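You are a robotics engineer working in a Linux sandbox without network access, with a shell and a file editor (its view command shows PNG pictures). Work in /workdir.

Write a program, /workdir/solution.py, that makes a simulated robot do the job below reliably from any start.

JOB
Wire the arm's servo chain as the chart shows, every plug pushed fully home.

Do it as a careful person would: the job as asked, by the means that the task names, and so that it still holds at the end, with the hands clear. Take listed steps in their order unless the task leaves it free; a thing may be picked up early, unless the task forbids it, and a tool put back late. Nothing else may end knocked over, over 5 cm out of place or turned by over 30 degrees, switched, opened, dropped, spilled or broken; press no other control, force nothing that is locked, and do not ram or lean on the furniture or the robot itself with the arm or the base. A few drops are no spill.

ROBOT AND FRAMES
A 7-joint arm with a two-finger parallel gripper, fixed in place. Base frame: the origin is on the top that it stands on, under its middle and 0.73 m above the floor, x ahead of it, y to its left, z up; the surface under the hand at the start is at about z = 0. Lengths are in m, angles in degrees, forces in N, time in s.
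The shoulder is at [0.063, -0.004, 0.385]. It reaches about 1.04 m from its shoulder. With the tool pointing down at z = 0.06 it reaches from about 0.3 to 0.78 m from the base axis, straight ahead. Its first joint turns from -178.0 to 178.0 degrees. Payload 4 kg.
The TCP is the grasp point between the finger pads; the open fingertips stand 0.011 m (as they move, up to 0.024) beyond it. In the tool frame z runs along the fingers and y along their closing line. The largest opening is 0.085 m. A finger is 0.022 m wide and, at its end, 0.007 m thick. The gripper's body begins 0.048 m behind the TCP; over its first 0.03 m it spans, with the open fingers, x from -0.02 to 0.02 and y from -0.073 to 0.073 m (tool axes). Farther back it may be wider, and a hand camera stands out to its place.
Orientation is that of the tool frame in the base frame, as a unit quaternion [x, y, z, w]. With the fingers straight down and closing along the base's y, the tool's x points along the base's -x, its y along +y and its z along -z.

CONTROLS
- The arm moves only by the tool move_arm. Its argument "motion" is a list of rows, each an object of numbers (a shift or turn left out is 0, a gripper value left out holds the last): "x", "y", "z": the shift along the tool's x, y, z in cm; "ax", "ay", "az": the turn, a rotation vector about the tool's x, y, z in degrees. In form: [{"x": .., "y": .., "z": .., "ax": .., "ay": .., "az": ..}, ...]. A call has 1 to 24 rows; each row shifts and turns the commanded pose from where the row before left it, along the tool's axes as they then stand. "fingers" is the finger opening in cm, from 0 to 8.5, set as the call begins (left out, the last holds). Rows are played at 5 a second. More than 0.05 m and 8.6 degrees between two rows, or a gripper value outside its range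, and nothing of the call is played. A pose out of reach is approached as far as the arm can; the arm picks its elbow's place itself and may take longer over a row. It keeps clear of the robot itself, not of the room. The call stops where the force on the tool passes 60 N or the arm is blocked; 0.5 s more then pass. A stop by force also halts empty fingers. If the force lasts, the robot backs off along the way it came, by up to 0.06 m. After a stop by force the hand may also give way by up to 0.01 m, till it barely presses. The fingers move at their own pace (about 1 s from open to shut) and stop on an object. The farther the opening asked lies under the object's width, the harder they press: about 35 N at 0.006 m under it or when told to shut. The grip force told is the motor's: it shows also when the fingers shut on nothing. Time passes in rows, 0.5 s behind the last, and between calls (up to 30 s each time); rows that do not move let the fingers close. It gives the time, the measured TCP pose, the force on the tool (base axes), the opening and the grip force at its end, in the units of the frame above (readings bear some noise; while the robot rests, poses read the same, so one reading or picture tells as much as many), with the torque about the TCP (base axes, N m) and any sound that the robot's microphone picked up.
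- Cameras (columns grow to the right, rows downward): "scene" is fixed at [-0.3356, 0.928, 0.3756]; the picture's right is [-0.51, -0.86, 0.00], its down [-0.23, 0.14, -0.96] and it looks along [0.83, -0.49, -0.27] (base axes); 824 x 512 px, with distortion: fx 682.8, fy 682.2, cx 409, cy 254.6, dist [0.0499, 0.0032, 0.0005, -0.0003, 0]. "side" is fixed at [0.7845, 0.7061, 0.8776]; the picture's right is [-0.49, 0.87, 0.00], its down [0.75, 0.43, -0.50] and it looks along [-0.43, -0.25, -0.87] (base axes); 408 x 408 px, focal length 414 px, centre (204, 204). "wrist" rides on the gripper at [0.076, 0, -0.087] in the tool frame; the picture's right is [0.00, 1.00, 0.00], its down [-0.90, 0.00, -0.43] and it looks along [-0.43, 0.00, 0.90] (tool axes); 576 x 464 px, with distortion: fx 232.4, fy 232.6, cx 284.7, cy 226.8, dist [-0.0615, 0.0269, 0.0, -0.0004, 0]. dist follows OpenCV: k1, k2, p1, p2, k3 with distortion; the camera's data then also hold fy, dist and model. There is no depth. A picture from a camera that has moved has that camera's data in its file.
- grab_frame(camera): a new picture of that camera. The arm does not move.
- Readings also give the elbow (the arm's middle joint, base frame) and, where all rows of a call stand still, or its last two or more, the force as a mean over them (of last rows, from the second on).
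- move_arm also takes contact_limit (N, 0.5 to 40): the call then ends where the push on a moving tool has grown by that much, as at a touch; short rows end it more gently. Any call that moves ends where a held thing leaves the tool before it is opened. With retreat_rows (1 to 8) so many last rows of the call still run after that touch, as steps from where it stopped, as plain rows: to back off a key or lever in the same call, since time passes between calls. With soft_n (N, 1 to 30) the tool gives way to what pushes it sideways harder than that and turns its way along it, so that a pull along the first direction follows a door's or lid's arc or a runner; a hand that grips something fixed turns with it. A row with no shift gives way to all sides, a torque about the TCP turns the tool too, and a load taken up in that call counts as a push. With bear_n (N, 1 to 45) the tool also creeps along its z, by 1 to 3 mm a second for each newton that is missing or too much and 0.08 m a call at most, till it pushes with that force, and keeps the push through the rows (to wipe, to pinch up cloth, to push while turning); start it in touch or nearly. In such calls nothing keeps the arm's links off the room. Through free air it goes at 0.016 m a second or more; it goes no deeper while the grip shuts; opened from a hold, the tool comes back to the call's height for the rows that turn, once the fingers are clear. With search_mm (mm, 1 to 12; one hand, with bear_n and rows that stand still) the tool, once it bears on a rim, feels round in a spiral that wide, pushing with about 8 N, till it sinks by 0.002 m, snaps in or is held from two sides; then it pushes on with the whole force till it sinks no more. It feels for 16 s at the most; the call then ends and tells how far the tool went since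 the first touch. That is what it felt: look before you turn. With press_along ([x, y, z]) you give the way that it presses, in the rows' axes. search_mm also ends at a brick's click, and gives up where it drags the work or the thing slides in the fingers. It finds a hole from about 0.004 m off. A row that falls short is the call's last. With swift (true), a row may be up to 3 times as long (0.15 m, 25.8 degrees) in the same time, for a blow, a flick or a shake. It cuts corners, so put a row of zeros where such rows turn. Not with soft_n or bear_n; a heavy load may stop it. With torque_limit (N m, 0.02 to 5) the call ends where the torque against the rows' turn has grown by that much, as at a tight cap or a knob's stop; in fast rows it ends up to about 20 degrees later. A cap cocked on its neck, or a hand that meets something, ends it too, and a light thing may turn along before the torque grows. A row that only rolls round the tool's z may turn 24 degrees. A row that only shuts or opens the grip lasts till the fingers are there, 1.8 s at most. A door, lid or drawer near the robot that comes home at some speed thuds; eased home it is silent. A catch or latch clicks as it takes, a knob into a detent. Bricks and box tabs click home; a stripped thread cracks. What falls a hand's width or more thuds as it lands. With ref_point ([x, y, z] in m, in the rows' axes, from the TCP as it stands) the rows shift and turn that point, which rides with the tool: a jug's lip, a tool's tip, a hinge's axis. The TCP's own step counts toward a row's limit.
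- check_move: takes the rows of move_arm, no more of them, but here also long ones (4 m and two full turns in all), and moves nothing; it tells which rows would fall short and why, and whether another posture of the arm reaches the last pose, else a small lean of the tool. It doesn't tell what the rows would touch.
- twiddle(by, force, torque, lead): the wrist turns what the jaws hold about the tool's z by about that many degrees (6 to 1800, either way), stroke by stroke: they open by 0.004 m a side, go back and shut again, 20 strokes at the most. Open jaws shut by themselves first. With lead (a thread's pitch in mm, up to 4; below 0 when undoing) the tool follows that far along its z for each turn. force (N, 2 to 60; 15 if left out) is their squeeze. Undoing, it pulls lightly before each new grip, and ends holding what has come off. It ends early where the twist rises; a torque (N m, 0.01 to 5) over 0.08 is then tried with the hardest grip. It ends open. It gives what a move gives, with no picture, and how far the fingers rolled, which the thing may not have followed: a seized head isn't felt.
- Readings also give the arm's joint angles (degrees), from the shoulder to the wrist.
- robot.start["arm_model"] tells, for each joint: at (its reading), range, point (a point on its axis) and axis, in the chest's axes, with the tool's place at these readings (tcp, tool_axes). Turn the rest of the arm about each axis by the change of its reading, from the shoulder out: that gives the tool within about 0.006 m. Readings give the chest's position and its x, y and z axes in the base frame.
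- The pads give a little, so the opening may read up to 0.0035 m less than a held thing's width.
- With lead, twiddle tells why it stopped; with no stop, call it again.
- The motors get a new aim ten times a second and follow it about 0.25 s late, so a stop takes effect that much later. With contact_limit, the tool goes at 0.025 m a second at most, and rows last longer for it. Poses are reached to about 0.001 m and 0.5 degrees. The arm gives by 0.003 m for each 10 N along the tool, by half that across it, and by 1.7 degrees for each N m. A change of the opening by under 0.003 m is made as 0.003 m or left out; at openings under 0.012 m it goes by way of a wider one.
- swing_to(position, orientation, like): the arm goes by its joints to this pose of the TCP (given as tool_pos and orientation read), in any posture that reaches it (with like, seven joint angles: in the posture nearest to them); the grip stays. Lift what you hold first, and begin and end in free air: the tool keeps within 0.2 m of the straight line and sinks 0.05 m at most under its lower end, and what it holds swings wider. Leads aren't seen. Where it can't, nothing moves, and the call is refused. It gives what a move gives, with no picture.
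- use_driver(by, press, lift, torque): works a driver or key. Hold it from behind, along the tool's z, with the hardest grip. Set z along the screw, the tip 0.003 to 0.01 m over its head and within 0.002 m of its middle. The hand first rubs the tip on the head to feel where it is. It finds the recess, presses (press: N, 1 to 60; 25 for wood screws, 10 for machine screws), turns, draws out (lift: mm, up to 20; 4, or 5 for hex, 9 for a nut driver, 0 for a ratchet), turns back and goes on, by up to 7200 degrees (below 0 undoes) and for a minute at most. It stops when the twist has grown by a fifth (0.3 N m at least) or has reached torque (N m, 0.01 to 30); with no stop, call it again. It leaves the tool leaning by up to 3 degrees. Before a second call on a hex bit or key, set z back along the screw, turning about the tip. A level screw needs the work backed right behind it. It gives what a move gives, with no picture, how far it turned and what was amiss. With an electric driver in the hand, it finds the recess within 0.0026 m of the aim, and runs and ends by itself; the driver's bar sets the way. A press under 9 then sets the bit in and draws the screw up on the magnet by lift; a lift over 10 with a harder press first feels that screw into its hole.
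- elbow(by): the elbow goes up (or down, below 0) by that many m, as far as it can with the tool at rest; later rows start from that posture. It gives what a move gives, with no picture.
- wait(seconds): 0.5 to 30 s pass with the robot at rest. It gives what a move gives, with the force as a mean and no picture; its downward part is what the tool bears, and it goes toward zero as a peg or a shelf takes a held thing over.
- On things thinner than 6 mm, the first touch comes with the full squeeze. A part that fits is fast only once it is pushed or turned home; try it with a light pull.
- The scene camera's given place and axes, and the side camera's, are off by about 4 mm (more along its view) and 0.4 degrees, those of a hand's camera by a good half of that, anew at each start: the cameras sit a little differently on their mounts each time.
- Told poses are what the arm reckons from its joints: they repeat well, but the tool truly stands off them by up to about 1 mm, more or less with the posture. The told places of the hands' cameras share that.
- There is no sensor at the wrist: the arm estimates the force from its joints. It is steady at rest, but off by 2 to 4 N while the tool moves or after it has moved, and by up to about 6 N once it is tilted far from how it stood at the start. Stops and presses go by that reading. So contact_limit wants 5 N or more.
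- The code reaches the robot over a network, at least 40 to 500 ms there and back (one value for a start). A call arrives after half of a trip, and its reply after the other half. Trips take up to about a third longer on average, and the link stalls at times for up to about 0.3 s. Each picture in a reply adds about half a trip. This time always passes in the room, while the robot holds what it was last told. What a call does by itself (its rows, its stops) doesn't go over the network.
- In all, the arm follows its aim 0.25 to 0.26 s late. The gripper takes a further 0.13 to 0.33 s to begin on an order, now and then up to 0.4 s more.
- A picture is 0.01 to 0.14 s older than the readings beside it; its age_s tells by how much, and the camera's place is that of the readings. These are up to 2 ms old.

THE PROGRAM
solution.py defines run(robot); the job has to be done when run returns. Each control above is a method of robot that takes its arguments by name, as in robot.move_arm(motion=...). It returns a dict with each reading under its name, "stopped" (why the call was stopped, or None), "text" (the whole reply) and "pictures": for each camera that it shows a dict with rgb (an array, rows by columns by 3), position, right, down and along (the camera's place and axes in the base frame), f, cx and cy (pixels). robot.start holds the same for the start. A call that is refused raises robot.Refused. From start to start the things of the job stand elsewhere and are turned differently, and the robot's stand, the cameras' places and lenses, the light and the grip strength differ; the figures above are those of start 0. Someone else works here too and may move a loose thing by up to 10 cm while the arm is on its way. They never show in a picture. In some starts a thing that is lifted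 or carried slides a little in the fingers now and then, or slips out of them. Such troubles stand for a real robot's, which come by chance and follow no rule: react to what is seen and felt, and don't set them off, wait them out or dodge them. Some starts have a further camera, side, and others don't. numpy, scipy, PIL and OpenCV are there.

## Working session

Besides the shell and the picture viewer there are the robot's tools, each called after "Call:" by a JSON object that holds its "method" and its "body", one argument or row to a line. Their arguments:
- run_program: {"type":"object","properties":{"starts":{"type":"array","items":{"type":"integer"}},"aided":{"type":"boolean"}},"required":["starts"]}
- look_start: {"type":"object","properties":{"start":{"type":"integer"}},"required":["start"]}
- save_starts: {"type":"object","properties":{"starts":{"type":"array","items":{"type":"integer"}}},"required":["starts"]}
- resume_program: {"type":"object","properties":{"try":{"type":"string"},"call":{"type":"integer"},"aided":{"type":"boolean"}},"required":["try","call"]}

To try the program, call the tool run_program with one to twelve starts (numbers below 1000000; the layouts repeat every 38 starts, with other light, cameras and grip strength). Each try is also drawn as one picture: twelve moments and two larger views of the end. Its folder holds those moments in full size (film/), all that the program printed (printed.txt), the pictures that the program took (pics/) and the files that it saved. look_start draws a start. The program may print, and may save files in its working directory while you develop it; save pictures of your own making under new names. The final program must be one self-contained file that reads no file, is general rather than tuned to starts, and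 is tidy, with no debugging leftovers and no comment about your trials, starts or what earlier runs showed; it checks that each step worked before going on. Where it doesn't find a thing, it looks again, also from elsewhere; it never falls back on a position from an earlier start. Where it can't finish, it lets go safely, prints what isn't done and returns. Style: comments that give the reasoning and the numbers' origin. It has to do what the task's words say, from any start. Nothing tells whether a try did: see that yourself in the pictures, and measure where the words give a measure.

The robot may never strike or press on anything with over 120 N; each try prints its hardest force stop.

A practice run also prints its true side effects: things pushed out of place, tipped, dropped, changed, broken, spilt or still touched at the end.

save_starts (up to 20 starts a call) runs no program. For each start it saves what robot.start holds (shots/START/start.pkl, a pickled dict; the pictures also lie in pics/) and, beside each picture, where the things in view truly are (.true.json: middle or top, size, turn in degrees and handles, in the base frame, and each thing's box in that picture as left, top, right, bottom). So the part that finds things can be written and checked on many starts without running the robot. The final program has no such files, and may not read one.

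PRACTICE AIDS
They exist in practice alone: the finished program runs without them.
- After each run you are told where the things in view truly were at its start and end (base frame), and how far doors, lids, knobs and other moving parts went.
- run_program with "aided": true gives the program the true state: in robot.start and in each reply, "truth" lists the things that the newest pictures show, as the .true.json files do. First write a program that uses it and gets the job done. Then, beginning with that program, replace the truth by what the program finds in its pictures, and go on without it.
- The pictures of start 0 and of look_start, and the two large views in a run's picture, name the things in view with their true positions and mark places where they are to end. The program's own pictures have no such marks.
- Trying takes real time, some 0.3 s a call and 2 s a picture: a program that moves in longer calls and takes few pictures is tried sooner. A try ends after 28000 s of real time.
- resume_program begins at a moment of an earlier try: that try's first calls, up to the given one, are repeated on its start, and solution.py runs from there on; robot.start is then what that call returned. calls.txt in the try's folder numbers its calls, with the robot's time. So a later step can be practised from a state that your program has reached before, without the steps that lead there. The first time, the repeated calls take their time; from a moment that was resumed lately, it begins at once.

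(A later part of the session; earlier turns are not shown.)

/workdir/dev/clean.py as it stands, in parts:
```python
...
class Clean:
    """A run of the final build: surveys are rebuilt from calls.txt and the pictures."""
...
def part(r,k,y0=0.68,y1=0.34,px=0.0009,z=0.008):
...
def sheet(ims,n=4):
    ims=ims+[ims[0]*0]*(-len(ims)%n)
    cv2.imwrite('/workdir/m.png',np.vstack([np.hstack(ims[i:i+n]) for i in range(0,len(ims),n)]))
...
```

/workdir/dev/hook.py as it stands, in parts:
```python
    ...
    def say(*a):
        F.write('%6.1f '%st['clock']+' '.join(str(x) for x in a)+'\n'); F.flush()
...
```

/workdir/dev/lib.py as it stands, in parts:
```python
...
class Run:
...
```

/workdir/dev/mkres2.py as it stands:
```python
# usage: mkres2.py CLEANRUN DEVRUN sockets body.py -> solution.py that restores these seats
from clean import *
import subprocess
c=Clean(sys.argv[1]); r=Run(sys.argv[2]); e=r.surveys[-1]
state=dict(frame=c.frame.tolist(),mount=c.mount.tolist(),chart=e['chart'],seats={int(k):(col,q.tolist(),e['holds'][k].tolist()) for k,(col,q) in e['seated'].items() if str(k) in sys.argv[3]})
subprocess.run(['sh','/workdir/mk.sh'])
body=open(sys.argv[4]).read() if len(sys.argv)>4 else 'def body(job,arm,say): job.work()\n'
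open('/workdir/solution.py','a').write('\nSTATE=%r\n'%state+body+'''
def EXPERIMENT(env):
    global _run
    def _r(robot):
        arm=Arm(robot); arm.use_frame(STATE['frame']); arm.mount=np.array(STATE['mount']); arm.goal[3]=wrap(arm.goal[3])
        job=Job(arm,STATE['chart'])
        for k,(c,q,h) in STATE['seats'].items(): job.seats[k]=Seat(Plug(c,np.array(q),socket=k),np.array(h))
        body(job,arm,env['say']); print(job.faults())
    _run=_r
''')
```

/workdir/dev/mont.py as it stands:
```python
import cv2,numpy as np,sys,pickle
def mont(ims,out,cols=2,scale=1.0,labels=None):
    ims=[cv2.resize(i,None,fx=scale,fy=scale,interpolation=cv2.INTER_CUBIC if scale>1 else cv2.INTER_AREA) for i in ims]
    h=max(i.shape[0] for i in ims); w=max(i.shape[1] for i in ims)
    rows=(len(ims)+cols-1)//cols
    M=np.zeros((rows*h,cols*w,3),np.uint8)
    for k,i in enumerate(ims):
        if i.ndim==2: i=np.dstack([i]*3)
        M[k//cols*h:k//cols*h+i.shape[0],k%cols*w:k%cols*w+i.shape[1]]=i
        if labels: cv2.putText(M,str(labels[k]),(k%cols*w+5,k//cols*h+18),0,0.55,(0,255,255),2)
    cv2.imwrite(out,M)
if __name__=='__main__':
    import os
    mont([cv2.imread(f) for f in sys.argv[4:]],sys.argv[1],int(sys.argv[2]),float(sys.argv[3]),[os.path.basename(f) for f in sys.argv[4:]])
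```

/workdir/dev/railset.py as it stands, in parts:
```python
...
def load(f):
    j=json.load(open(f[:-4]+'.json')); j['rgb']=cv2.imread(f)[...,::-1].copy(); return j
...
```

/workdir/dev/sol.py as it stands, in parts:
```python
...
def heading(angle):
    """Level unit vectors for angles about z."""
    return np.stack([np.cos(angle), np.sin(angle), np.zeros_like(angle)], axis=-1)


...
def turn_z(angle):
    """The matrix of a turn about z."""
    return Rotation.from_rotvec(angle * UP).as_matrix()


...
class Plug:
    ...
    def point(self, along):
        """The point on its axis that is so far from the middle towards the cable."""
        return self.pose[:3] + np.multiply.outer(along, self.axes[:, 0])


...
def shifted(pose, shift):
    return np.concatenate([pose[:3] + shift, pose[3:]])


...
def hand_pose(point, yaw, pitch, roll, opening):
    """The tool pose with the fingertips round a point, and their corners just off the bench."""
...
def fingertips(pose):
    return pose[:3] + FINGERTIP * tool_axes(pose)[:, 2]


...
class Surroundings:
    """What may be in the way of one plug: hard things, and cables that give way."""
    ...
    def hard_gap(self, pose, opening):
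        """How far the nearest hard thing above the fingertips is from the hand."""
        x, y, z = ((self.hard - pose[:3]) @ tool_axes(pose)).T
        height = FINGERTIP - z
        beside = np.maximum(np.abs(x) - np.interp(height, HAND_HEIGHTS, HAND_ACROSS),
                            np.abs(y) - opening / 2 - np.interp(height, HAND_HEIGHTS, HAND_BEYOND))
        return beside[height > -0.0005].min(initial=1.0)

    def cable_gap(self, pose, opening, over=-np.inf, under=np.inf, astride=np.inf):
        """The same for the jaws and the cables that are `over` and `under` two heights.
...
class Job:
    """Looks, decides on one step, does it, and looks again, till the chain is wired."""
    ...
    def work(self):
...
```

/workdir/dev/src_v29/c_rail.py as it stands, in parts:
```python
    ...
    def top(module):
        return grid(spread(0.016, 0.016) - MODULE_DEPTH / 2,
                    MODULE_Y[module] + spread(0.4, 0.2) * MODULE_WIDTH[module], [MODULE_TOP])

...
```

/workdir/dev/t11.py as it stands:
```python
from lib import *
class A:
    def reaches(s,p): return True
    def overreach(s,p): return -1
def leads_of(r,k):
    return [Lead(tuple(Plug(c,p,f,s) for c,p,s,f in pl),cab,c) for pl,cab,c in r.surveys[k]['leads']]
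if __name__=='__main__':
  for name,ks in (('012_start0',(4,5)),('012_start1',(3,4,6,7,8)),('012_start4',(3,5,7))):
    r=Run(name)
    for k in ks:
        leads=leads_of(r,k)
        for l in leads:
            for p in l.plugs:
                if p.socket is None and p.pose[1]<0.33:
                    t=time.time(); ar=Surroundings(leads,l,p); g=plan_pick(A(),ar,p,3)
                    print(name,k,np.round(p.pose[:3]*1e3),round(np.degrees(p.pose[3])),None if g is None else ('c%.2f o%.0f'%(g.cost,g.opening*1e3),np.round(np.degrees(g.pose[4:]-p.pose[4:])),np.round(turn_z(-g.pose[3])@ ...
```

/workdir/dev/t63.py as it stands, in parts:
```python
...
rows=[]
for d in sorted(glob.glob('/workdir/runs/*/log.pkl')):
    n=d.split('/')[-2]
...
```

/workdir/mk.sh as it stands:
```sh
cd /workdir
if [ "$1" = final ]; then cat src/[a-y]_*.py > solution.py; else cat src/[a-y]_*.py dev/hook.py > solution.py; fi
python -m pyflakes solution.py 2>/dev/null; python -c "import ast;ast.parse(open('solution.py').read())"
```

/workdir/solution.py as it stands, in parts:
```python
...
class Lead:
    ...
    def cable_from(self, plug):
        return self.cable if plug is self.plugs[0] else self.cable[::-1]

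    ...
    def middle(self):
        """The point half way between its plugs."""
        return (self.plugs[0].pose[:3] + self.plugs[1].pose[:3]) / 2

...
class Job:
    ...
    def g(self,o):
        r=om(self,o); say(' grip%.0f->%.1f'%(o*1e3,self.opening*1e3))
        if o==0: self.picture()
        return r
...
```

```bash
cd /workdir/dev; cat > t65.py <<'E'
from lib import *
from t11 import leads_of,A
r=Run('044_start186')
for k in (0,3,4):
    leads=leads_of(r,k); plugs=[p for l in leads for p in l.plugs]
    plug=[p for p in plugs if p.socket is None][0]
    ar=Surroundings(plugs,leads,plug)
    loc=(ar.cables-plug.pose[:3])@turn_z(plug.pose[3]); m=np.linalg.norm(loc[:,:2],axis=1)<0.06
    print(k,np.round(plug.pose[:3]*1e3),ar.clasped); print(np.round(np.column_stack([loc[m][:,:2],ar.cables[m][:,2]])*1e3).astype(int).tolist())
    for op in (0.032,0.022):
      for pitch in (0,12):
        pose=hand_pose(plug.point(0.004),plug.pose[3],np.radians(pitch),0,op)
        print(' o',op,'p',pitch,'notpushed %.1f'%(1e3*ar.cable_gap(pose,op,under=fingertips(pose)[2]+0.004)),[(int(l*1e3),round(ar.hard_gap(t,op)*1e3),round(ar.cable_gap(t,op)*1e3)) for l in np.arange(0,0.05,0.008) for t in [shifted(pose,-l*heading(plug.pose[3]))]])
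E
python t65.py
```

```text
0 [ 72. 413.   8.] True
[[57, 0, 16], [52, -1, 18], [47, -2, 19], [43, -2, 21], [38, -4, 23], [34, -5, 24], [29, -6, 25], [24, -7, 27], [20, -9, 28], [15, -10, 30], [11, -13, 31], [7, -15, 32], [3, -17, 34], [-2, -20, 35], [-6, -22, 36], [-9, -26, 38], [-13, -29, 39], [-16, -32, 41], [-20, -35, 42]]
 o 0.032 p 0 notpushed 72.5 [(0, 5, -10), (8, -1, -6), (16, -1, -3), (24, -4, 1), (32, -7, 4), (40, -7, 7), (48, -9, 11)]
 o 0.032 p 12 notpushed 60.1 [(0, 13, -12), (8, 5, -8), (16, -1, -5), (24, -2, -3), (32, -4, 1), (40, -7, 4), (48, -9, 7)]
 o 0.022 p 0 notpushed 77.5 [(0, 5, -6), (8, 4, -3), (16, 1, 0), (24, -2, 2), (32, -2, 6), (40, -4, 10), (48, -7, 15)]
 o 0.022 p 12 notpushed 62.2 [(0, 13, -7), (8, 5, -5), (16, 4, -3), (24, 3, 0), (32, 0, 2), (40, -2, 7), (48, -4, 11)]
3 [ 91. 394.   8.] False
[[56, 14, 2], [52, 12, 2], [47, 11, 2], [42, 9, 2], [38, 6, 2], [34, 4, 2], [29, 2, 6], [25, 0, 8], [21, -2, 10], [17, -4, 11], [13, -6, 13], [8, -8, 15], [4, -11, 17], [1, -14, 18], [-3, -16, 20], [-7, -19, 22], [-11, -21, 24], [-15, -23, 27], [-19, -25, 29], [-23, -27, 31], [-27, -29, 33], [-31, -31, 35], [-35, -33, 38], [-38, -36, 41], [-41, -39, 42]]
 o 0.032 p 0 notpushed 8.2 [(0, 25, -13), (8, 19, -9), (16, 11, -6), (24, 3, -4), (32, 2, 0), (40, 0, 2), (48, -2, 4)]
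 o 0.032 p 12 notpushed 7.1 [(0, 35, -11), (8, 28, -11), (16, 20, -8), (24, 12, -4), (32, 3, -2), (40, 2, 0), (48, 1, 2)]
 o 0.022 p 0 notpushed 8.2 [(0, 27, -9), (8, 19, -6), (16, 11, -4), (24, 7, 0), (32, 5, 3), (40, 3, 5), (48, 3, 8)]
 o 0.022 p 12 notpushed 7.1 [(0, 36, -11), (8, 28, -7), (16, 20, -4), (24, 12, -1), (32, 8, 1), (40, 7, 3), (48, 6, 7)]
4 [ 89. 396.   8.] True
[[55, 7, 7], [50, 5, 6], [45, 4, 6], [40, 2, 6], [36, 1, 7], [31, -1, 8], [27, -3, 9], [22, -5, 11], [18, -7, 12], [14, -9, 13], [9, -12, 14], [5, -14, 14], [1, -16, 16], [-3, -18, 17], [-8, -20, 19], [-12, -21, 22], [-16, -23, 25], [-20, -24, 27], [-24, -25, 30], [-28, -26, 33], [-32, -28, 35], [-36, -29, 38], [-40, -31, 41], [-44, -33, 42]]
 o 0.032 p 0 notpushed 14.1 [(0, 27, -11), (8, 21, -8), (16, 13, -5), (24, 5, -4), (32, -3, -1), (40, -4, 0), (48, -7, 3)]
 o 0.032 p 12 notpushed 12.9 [(0, 38, -11), (8, 30, -9), (16, 22, -7), (24, 14, -4), (32, 5, -2), (40, -3, -1), (48, -4, 1)]
 o 0.022 p 0 notpushed 14.1 [(0, 29, -8), (8, 21, -4), (16, 13, -2), (24, 5, 0), (32, 1, 3), (40, -1, 4), (48, -3, 6)]
 o 0.022 p 12 notpushed 12.9 [(0, 38, -8), (8, 30, -6), (16, 22, -3), (24, 14, 0), (32, 5, 1), (40, 2, 3), (48, 0, 5)]
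```

```bash
cd /workdir/dev; cat > t66.py <<'E'
from clean import *
ims=[]
for n in sys.argv[2:]:
    r=Clean(n); im=top(r,int(sys.argv[1]),px=0.0012,lines=False)[20:]; cv2.putText(im,n+' %d'%len(r.surveys),(5,20),0,0.6,(0,255,255),2); ims.append(im)
sheet(ims,3)
E
python t66.py 0 043_start229 043_start192 043_start160 043_start173 043_start176 043_start186 043_start188 043_start187 043_start164 043_start181 043_start190 043_start184
```

```text
(no output)
```

View /workdir/m.png

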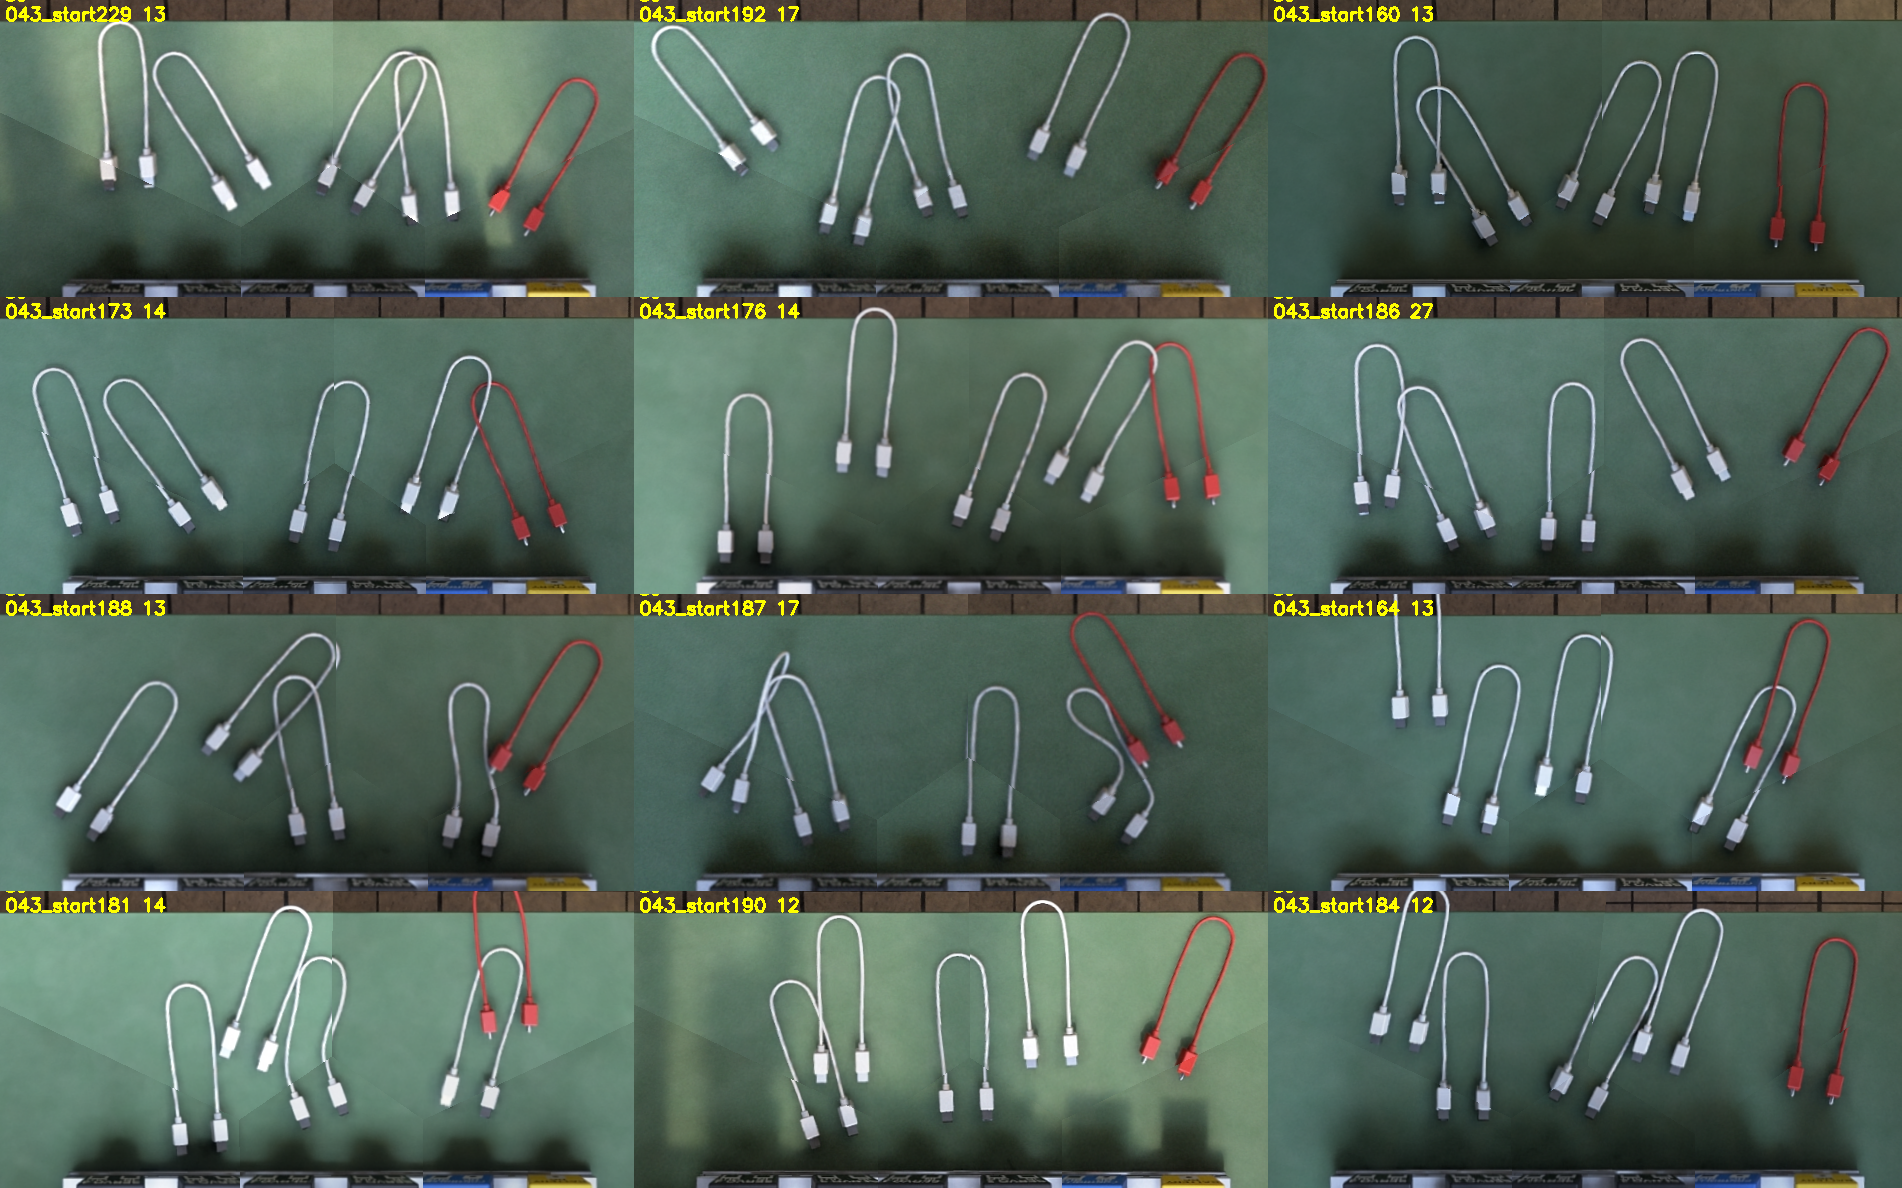

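```bash
cd /workdir/dev; cat > b_few.py <<'E'
def body(job,arm,say):
    job.disturbed=lambda: []
    job.PATIENCE=9
    ot=Job.take
    def tk(self,g):
        say(' try p%.0f r%.0f o%.0f w%.0f e%.0f,%.0f,%.0f'%(*np.degrees(g.pose[4:]),g.opening*1e3,g.width*1e3,*(turn_z(-g.pose[3])@g.entry*1e3))); return ot(self,g)
    Job.take=tk
    job.work()
E
python mkres2.py 043_start186 033_start132 012345679 b_few.py
```

```text
(no output)
```

Call:
{"method": "resume_program", "body": {
  "try": "043_start186",
  "call": 296
}}

```text
start 186: the program ran to its end; ended at 1655 s after 275 calls; force stops 1, the hardest at 60 N; side effects: none; picture: runs/045_start186/film.png
truly, at the start (base frame, m): power lead middle [0.646, -0.036, 0.003]; power plug middle [0.545, -0.008, 0.008], turned 61.0 degrees; power plug middle [0.568, 0.035, 0.008], turned 61.0 degrees; bus lead middle [0.634, 0.195, 0.003]; bus plug middle [0.552, 0.125, 0.008], turned 118.0 degrees; bus plug middle [0.53, 0.168, 0.008], turned 118.0 degrees; bus lead middle [0.574, 0.3, 0.003]; bus plug middle [0.468, 0.281, 0.008], turned 87.0 degrees; bus plug middle [0.471, 0.329, 0.008], turned 87.0 degrees; bus lead middle [0.574, 0.467, 0.004]; bus plug middle [0.484, 0.404, 0.008], turned 112.0 degrees; bus plug middle [0.47, 0.45, 0.008], turned 113.0 degrees; bus lead middle [0.622, 0.535, 0.004]; bus plug middle [0.522, 0.516, 0.008], turned 82.0 degrees; bus plug middle [0.514, 0.552, 0.008], turned 96.0 degrees; wiring chart middle [0.22, 0.322, 0.133], turned 93.0 degrees
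truly, at the end (base frame, m): power lead middle [0.527, 0.049, 0.022]; power plug middle [0.427, 0.005, 0.042], turned 90.0 degrees; power plug middle [0.427, 0.093, 0.042], turned 89.0 degrees; bus lead middle [0.52, 0.215, 0.024]; bus plug middle [0.426, 0.127, 0.042], turned 90.0 degrees; bus plug middle [0.426, 0.303, 0.042], turned 90.0 degrees; bus lead middle [0.524, 0.269, 0.022]; bus plug middle [0.426, 0.201, 0.042], turned 90.0 degrees; bus plug middle [0.425, 0.337, 0.042], turned 90.0 degrees; bus lead middle [0.517, 0.338, 0.026]; bus plug middle [0.426, 0.235, 0.042], turned 90.0 degrees; bus plug middle [0.427, 0.407, 0.041], turned 95.0 degrees; bus lead middle [0.554, 0.442, 0.016]; bus plug middle [0.532, 0.419, 0.01], turned 36.0 degrees; bus plug middle [0.426, 0.507, 0.042], turned 90.0 degrees; target cube middle [0.469, -0.19, 0.016], turned 96.0 degrees
Looking again: the plug did not go in as it was held.
Looking again: the fingers did not close on the lead alone.
Looking again: the fingers did not close on the lead alone.
['3 OUT to 4 IN is not plugged in']
```

```bash
cd /workdir; grep -v -e survey runs/045_start186/trace.txt | cut -c1-170; cd dev; cat > t67.py <<'E'
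from clean import *
r=Run(sys.argv[1]); y=float(sys.argv[2])
sheet([part(r,k,y,y-0.27) for k in range(len(r.surveys))],6)
E
python t67.py 045_start186 0.56
```

```text
 718.6 next 8<-(73 412 8|-44)
 746.3  try p0 r-8 o32 w16 e-24,0,0
 755.8  take p0 r-8 o32 c0.8 w16.0 e-24,0,0
 771.2  shifted to (66.4 451.4 188.4|-44 -0 -8)
 784.2 next 8<-(65 396 12|-37)
 810.6  try p0 r0 o32 w16 e0,0,0
 819.0  take p0 r0 o32 c0.4 w16.3
 832.6  shifted to (74.9 388.7 189.9|-36 0 -0)
 846.9 next 8<-(95 410 8|-55)
 877.9  close (95.0 409.1 7.5|-55 0 0) pics 15
 877.9  try p0 r0 o32 w16 e-32,0,0
 888.1  take p0 r0 o32 c0.6 w16.0 e-32,0,0
 897.9    mv (20.7 434.1 62.8|-0 -0 0) at (20.8 434.2 63.2|-0 -0 0) F [ 0.9  0.6 -0.6] w 16.0  
 899.5    mv (8.2 434.1 62.8|0 2 0) at (14.9 434.2 64.9|-0 1 0) F [ 8.   2.  -0.6] w 16.0  
 900.8    mv (-2.7 434.1 62.8|0 2 0) at (13.3 433.9 65.0|-1 -0 0) F [20.4  4.1 -5.3] w 16.0  
 902.3    mv (13.3 434.1 62.8|0 -0 0) at (13.5 434.2 64.9|-0 0 0) F [0.5 0.5 3.1] w 16.0  
 902.3  slid-4
 918.7 plug_in RETRY the plug did not go in as it was held pics 15 18
 930.4 next 8<-(86 379 12|-29)
 962.0  try p0 r0 o32 w16 e0,0,0
 971.7  take p0 r0 o32 c0.3 w16.0
 985.8  shifted to (88.9 377.6 190.0|-29 -0 -0)
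 999.0 next 8<-(102 403 14|-44)
1029.0  try p0 r0 o44 w16 e0,0,0
1038.2  take p0 r0 o44 c0.5 w16.0
1041.0  !stop2
1041.0    mv (136.9 411.6 36.9|-44 0 -1) at (136.9 411.6 36.9|-44 0 -1) F [-2.   0.3 -0.5] w 16.0 stopped in row 3: the force on the tool changed by as much as was asked;
1051.8  shifted to (104.0 400.2 190.2|-44 0 0)
1107.8  re1
1107.8 next 8<-(123 403 14|-56)
1145.4  close (123.0 403.2 13.6|-54 -17 7) pics 38
1145.4  try p-17 r7 o26 w16 e-40,0,0
1156.0  !stop4
1156.0    mv (119.3 404.4 36.0|-54 -17 7) at (119.3 404.4 36.0|-54 -17 7) F [-0.4  1.1  3.3] w 0.0 stopped in row 1: the force on the tool passed its limit at 60 N (the r
1166.6 take RETRY the fingers did not close on the lead alone pics 40 40
1166.6 plug_in RETRY the fingers did not close on the lead alone pics 38 40
1222.4  re1
1222.4 next 8<-(125 384 12|-55)
1254.7  try p0 r0 o44 w16 e0,0,0
1263.6  take p0 r0 o44 c0.7 w16.0
1269.0    mv (133.4 419.2 32.1|-55 0 -0) at (127.1 417.1 31.1|-55 0 -1) F [ 1.3  0.7 -0.8] w 48.0  
1278.5  shifted to (120.5 389.3 190.0|-55 -0 0)
1333.4  re1
1333.4 next 8<-(116 406 12|-54)
1363.3  close (116.2 405.4 12.4|-53 -17 1) pics 60
1363.3  try p-17 r1 o26 w16 e-40,0,0
1385.4 take RETRY the fingers did not close on the lead alone pics 62 62
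1385.4 plug_in RETRY the fingers did not close on the lead alone pics 60 62
1440.9  re1
1440.9 next 8<-(116 375 12|-41)
1472.7  try p0 r0 o32 w16 e0,0,0
1481.7  take p0 r0 o32 c0.3 w16.0
1496.8  shifted to (118.3 373.4 190.0|-41 -0 0)
1508.5 next 8<-(117 405 12|-52)
1536.3  try p0 r0 o44 w16 e0,0,0
1544.7  take p0 r0 o44 c0.5 w16.0
1547.0  !stop4
1547.0    mv (132.0 420.2 33.7|-51 0 -1) at (132.0 420.2 33.7|-51 0 -1) F [-4.   0.1 -0.7] w 16.0 stopped in row 3: the force on the tool changed by as much as was asked;
1557.3  shifted to (119.5 402.9 190.2|-51 -0 0)
1654.9  re2
```

View /workdir/m.png

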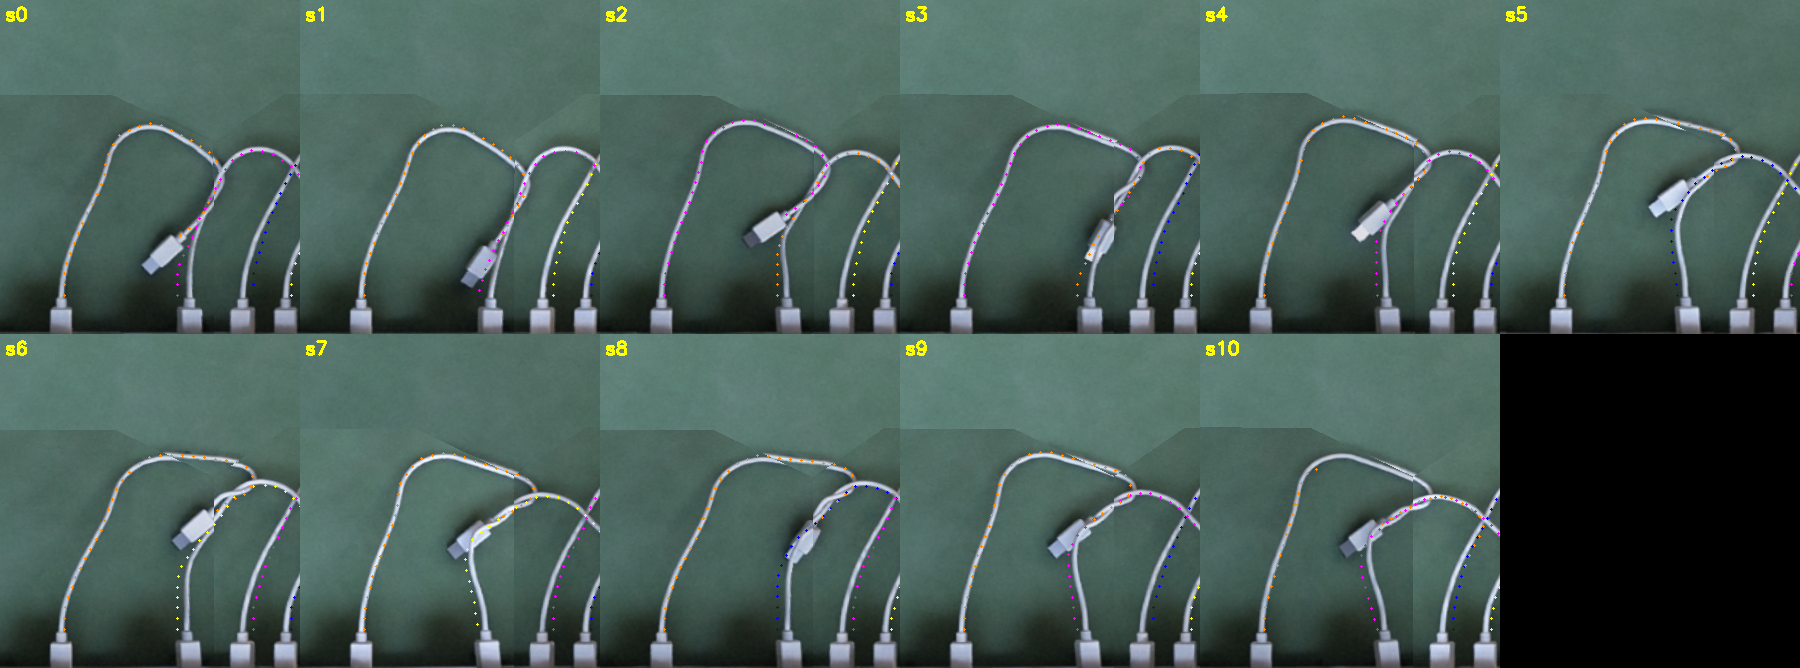

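```bash
cd /workdir; cp dev/src_v32/*.py src/; sh mk.sh final; cmp solution.py dev/final_v32.py && echo same; cd dev; cat > t68.py <<'E'
from lib import *
from t11 import leads_of
def crossings(a,b):
    def cuts(line, other):
        piece, offset = np.diff(line, axis=0)[:, None], other - line[:-1, None]
        return np.diff(piece[..., 0] * offset[..., 1] > piece[..., 1] * offset[..., 0], axis=1)
    return np.argwhere(cuts(a, b) & cuts(b, a).T)
out=[]
for d in sorted(glob.glob('/workdir/runs/*/log.pkl')):
    n=d.split('/')[-2]
    if not 22<=int(n[:3])<=33 or n[:3] in('028','025'): continue
    L=pickle.load(open(d,'rb'))
    class R: surveys=[e for e in L['ev'] if e['kind']=='survey']
    if not R.surveys or R.surveys[0]['seated']: continue
    leads=sorted(leads_of(R,0),key=lambda l:l.middle[1])
    for (i,a),(j,b) in itertools.combinations(enumerate(leads),2):
        # from the inner plugs outwards
        pa=max(a.plugs,key=lambda p:p.pose[1]); pb=min(b.plugs,key=lambda p:p.pose[1])
        ca,cb=a.cable_from(pa),b.cable_from(pb)
        X=crossings(ca,cb)
        if len(X):
            s=' '.join('(%d,%d: %+.1f %+.1f %+.1f)'%(u,v,*[1e3*(ca[max(u+o-2,0):u+o+3,2].mean()-cb[max(v+o-2,0):v+o+3,2].mean()) for o in(-4,0,4)]) for u,v in X)
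            out.append((int(n.split('start')[1])%38,n,i,j,s,len(R.surveys)))
for o in sorted(out): print(*o)
E
python t68.py 2>&1 | grep -v -i warn | grep -v ret
```

```text
same
0 029_start114 3 4 (5,19: +5.2 +5.2 +5.2) 13
0 030_start152 3 4 (5,19: +4.9 +5.2 +5.2) 13
1 029_start115 1 2 (13,12: -4.3 -4.5 -1.8) (34,32: +1.6 +2.8 -0.3) 27
1 033_start191 1 2 (12,12: -2.6 -4.8 -3.2) (35,32: -0.5 +2.2 +3.7) 15
2 022_start2 2 3 (15,22: -4.6 -3.9 -0.5) (25,33: +2.0 +4.4 +3.0) 12
2 029_start116 2 3 (16,23: +0.0 +0.0 +0.0) (25,32: +0.0 +1.1 +3.0) 12
5 029_start119 0 1 (15,17: +4.2 +4.2 +4.8) (27,46: +3.0 +4.0 +1.3) (45,33: -1.5 -3.1 -5.9) (46,32: -0.0 -2.7 -6.7) 23
5 030_start157 0 1 (15,17: +4.1 +4.2 +4.1) (27,45: +2.6 +4.1 +3.1) 15
8 022_start8 3 4 (16,3: -4.6 -5.2 -4.6) (36,18: +1.9 +3.1 +1.0) 11
8 026_start8 3 4 (17,3: -4.2 -5.2 -4.2) (37,18: +2.4 +3.3 +1.6) 13
8 027_start46 3 4 (17,3: -3.1 -4.9 -4.2) (36,18: +2.9 +3.0 +1.0) 12
8 030_start122 3 4 (16,3: -5.2 -5.2 -4.3) (37,18: -0.0 -1.0 -1.6) 12
12 022_start12 0 1 (12,35: +0.8 +3.3 +4.2) 11
12 026_start12 0 1 (12,36: +5.2 +5.2 +5.1) 12
12 033_start126 0 1 (13,36: +4.3 +4.2 +4.2) 13
14 022_start14 0 1 (0,15: -4.3 -3.3 -5.7) (11,49: -3.2 -4.4 -4.2) (53,38: -10.4 -10.3 -7.7) (63,25: -11.0 -9.2 -3.4) 11
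14 030_start128 0 1 (0,15: -7.5 -7.2 -9.8) (11,49: -7.0 -4.4 -3.6) (53,38: -10.0 -9.3 -9.3) (63,26: -9.9 -8.6 -7.0) 14
15 022_start15 0 1 (13,15: +0.0 -1.6 -3.1) (26,45: -7.3 -3.6 -0.4) (42,33: -5.0 -8.4 -9.4) (47,27: -2.7 -2.8 -6.0) 14
15 026_start15 0 1 (13,15: -3.0 -3.5 -2.5) (26,46: -2.1 +0.3 +0.4) (40,35: -8.0 -5.8 -3.6) (46,28: -5.7 -8.2 -7.6) 19
15 027_start53 0 1 (13,14: -4.8 -5.8 -7.2) (26,46: -3.3 -1.8 -3.1) (39,37: -3.5 -2.1 -2.7) (47,28: -5.5 -6.3 -4.8) 13
15 030_start129 0 1 (13,14: -3.9 -4.6 -4.7) (26,46: -3.1 -3.4 -2.1) (39,37: -3.7 -1.7 -2.4) (47,28: -4.1 -6.3 -5.6) 19
15 033_start167 0 1 (13,15: -3.4 -6.6 -7.3) (26,46: -4.2 -4.4 -4.7) (39,37: -4.0 -1.6 -2.6) (46,28: -4.9 -5.1 -4.3) 12
16 022_start16 0 1 (27,16: -4.2 -4.4 -2.7) (31,20: -4.4 -2.7 +0.6) 14
16 026_start16 0 1 (27,16: -4.2 -4.5 -5.8) (31,20: -4.5 -5.8 -4.5) 12
17 022_start17 3 4 (6,18: +5.2 +5.2 +5.2) (19,33: +5.2 +5.2 +5.2) 12
17 033_start131 3 4 (5,18: +4.7 +4.0 +3.3) (18,33: +3.1 +4.6 +5.2) 14
20 022_start20 2 3 (23,13: +3.5 +5.1 +2.2) (30,19: +3.5 -1.2 -4.7) 11
20 033_start134 2 3 (24,13: +4.1 +4.1 +2.6) (29,19: +3.5 +1.6 -0.7) 14
21 022_start21 0 1 (22,15: +1.6 +3.6 +4.2) (34,25: +3.5 -2.1 -6.1) 11
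21 026_start21 0 1 (22,15: +4.2 +4.2 +3.1) (34,25: +1.3 -4.0 -5.8) 12
21 033_start135 0 1 (22,15: +1.1 +3.9 +3.2) (34,25: +2.1 -2.0 -3.7) 14
22 022_start22 3 4 (38,11: +3.8 +2.8 +0.6) 11
22 030_start136 3 4 (36,11: +7.8 +7.5 +2.7) 13
24 022_start24 0 1 (22,24: +4.2 +4.2 +1.1) (28,31: +2.5 -3.5 -8.1) 11
24 033_start138 0 1 (23,24: +5.2 +4.7 -1.7) (28,30: +2.7 -4.4 -5.5) 14
29 023_start29 0 1 (7,42: +3.1 +4.2 +5.2) 17
29 023_start29 2 3 (27,14: -1.0 +0.5 +0.5) (30,17: +0.4 +0.5 +0.2) 17
29 026_start29 0 1 (8,41: +5.1 +3.3 +2.0) 19
29 027_start67 0 1 (8,42: +3.6 +3.6 +1.6) 12
29 030_start143 0 1 (8,43: +6.3 +5.1 +2.2) 16
30 023_start30 0 1 (6,18: -0.9 -6.8 -7.6) (17,30: -6.1 -6.4 -1.8) 11
31 023_start31 1 2 (23,19: -3.9 -3.6 -2.0) (32,28: -2.0 -3.6 -3.0) 19
31 026_start31 1 2 (24,20: -4.2 -4.2 -4.2) (31,27: -4.2 -4.2 -1.9) 19
31 027_start69 1 2 (23,20: -4.2 -4.2 -4.2) (31,27: -4.2 -4.2 -3.5) 12
31 030_start145 1 2 (24,20: -4.2 -4.2 -2.8) (32,28: -2.8 -0.6 +0.0) 13
34 023_start34 3 4 (24,11: -5.2 -3.6 +1.1) (30,17: -1.6 +4.3 +7.3) 14
34 026_start34 3 4 (22,10: -5.2 -5.2 -4.2) (31,18: -3.6 -1.8 +0.0) 19
34 027_start72 3 4 (23,11: -5.2 -4.3 -1.9) (30,17: -2.3 -1.6 -1.6) 13
35 022_start35 3 4 (26,18: -20.5 -21.5 -20.3) (26,46: +2.0 +4.1 +3.5) (32,24: -21.0 -19.8 -18.0) (33,39: -0.2 +5.9 +4.1) 13
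36 023_start36 2 3 (19,6: -5.1 -5.2 -4.2) (40,19: +1.9 +3.3 +1.4) 12
36 030_start150 2 3 (18,6: -4.6 -5.2 -4.2) (40,19: +1.6 +3.1 +0.0) 13
```

```bash
cd /workdir; sh mk.sh
```

```text
(no output)
```

Call:
{"method": "run_program", "body": {
  "starts": [146,142],
  "aided": true
}}

```text
start 146: the program ran to its end; ended at 1151 s after 562 calls; force stops 0; side effects: none; picture: runs/046_start146/film.png
truly, at the start (base frame, m): power lead middle [0.943, -0.063, 0.003]; power plug middle [0.87, -0.14, 0.008], turned 124.0 degrees; power plug middle [0.843, -0.1, 0.008], turned 124.0 degrees; bus lead middle [0.848, 0.084, 0.003]; bus plug middle [0.765, 0.016, 0.008], turned 116.0 degrees; bus plug middle [0.744, 0.059, 0.008], turned 116.0 degrees; bus lead middle [0.749, 0.106, 0.003]; bus plug middle [0.657, 0.05, 0.008], turned 109.0 degrees; bus plug middle [0.642, 0.095, 0.008], turned 109.0 degrees; bus lead middle [0.619, 0.235, 0.003]; bus plug middle [0.56, 0.145, 0.008], turned 134.0 degrees; bus plug middle [0.527, 0.18, 0.008], turned 134.0 degrees; bus lead middle [0.638, 0.335, 0.003]; bus plug middle [0.563, 0.258, 0.008], turned 123.0 degrees; bus plug middle [0.537, 0.298, 0.008], turned 123.0 degrees; ballast slug middle [0.325, 0.375, 0.015], turned 45.0 degrees
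truly, at the end (base frame, m): power lead middle [0.833, -0.087, 0.024]; power plug middle [0.794, -0.189, 0.043], turned 135.0 degrees; power plug middle [0.731, -0.127, 0.042], turned 135.0 degrees; bus lead middle [0.71, 0.025, 0.025]; bus plug middle [0.706, -0.104, 0.042], turned 135.0 degrees; bus plug middle [0.581, 0.02, 0.042], turned 135.0 degrees; bus lead middle [0.675, 0.066, 0.022]; bus plug middle [0.654, -0.052, 0.042], turned 135.0 degrees; bus plug middle [0.557, 0.044, 0.042], turned 135.0 degrees; bus lead middle [0.637, 0.1, 0.026]; bus plug middle [0.629, -0.028, 0.042], turned 135.0 degrees; bus plug middle [0.509, 0.092, 0.042], turned 135.0 degrees; bus lead middle [0.534, 0.213, 0.023]; bus plug middle [0.485, 0.116, 0.042], turned 135.0 degrees; bus plug middle [0.437, 0.165, 0.042], turned 135.0 degrees; target cube middle [0.899, -0.36, 0.016], turned 150.0 degrees
Looking again: the plug did not go in as it was held.
Looking again: the plug did not go in as it was held.
The chain is wired, all plugs home.

start 142: the program ran to its end; ended at 1001 s after 429 calls; force stops 0; side effects: none; picture: runs/046_start142/film.png
truly, at the start (base frame, m): power lead middle [0.886, -0.06, 0.003]; power plug middle [0.857, -0.162, 0.008], turned 151.0 degrees; power plug middle [0.815, -0.139, 0.008], turned 151.0 degrees; bus lead middle [0.796, 0.028, 0.003]; bus plug middle [0.746, -0.067, 0.008], turned 139.0 degrees; bus plug middle [0.709, -0.036, 0.008], turned 139.0 degrees; bus lead middle [0.721, 0.137, 0.003]; bus plug middle [0.708, 0.031, 0.008], turned 160.0 degrees; bus plug middle [0.663, 0.047, 0.008], turned 160.0 degrees; bus lead middle [0.61, 0.236, 0.003]; bus plug middle [0.594, 0.129, 0.008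], turned 159.0 degrees; bus plug middle [0.549, 0.147, 0.008], turned 159.0 degrees; bus lead middle [0.601, 0.337, 0.003]; bus plug middle [0.545, 0.245, 0.008], turned 136.0 degrees; bus plug middle [0.511, 0.278, 0.008], turned 136.0 degrees; wiring chart middle [0.481, -0.186, 0.133], turned 132.0 degrees
truly, at the end (base frame, m): power lead middle [0.833, -0.088, 0.024]; power plug middle [0.794, -0.189, 0.043], turned 135.0 degrees; power plug middle [0.731, -0.127, 0.042], turned 135.0 degrees; bus lead middle [0.71, 0.025, 0.026]; bus plug middle [0.706, -0.104, 0.042], turned 135.0 degrees; bus plug middle [0.581, 0.02, 0.042], turned 135.0 degrees; bus lead middle [0.675, 0.066, 0.022]; bus plug middle [0.654, -0.052, 0.042], turned 135.0 degrees; bus plug middle [0.557, 0.044, 0.042], turned 135.0 degrees; bus lead middle [0.637, 0.099, 0.024]; bus plug middle [0.629, -0.028, 0.042], turned 135.0 degrees; bus plug middle [0.509, 0.092, 0.042], turned 135.0 degrees; bus lead middle [0.534, 0.213, 0.022]; bus plug middle [0.485, 0.116, 0.042], turned 135.0 degrees; bus plug middle [0.437, 0.164, 0.042], turned 135.0 degrees; wiring chart middle [0.481, -0.186, 0.133], turned 132.0 degrees
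The chain is wired, all plugs home.
```

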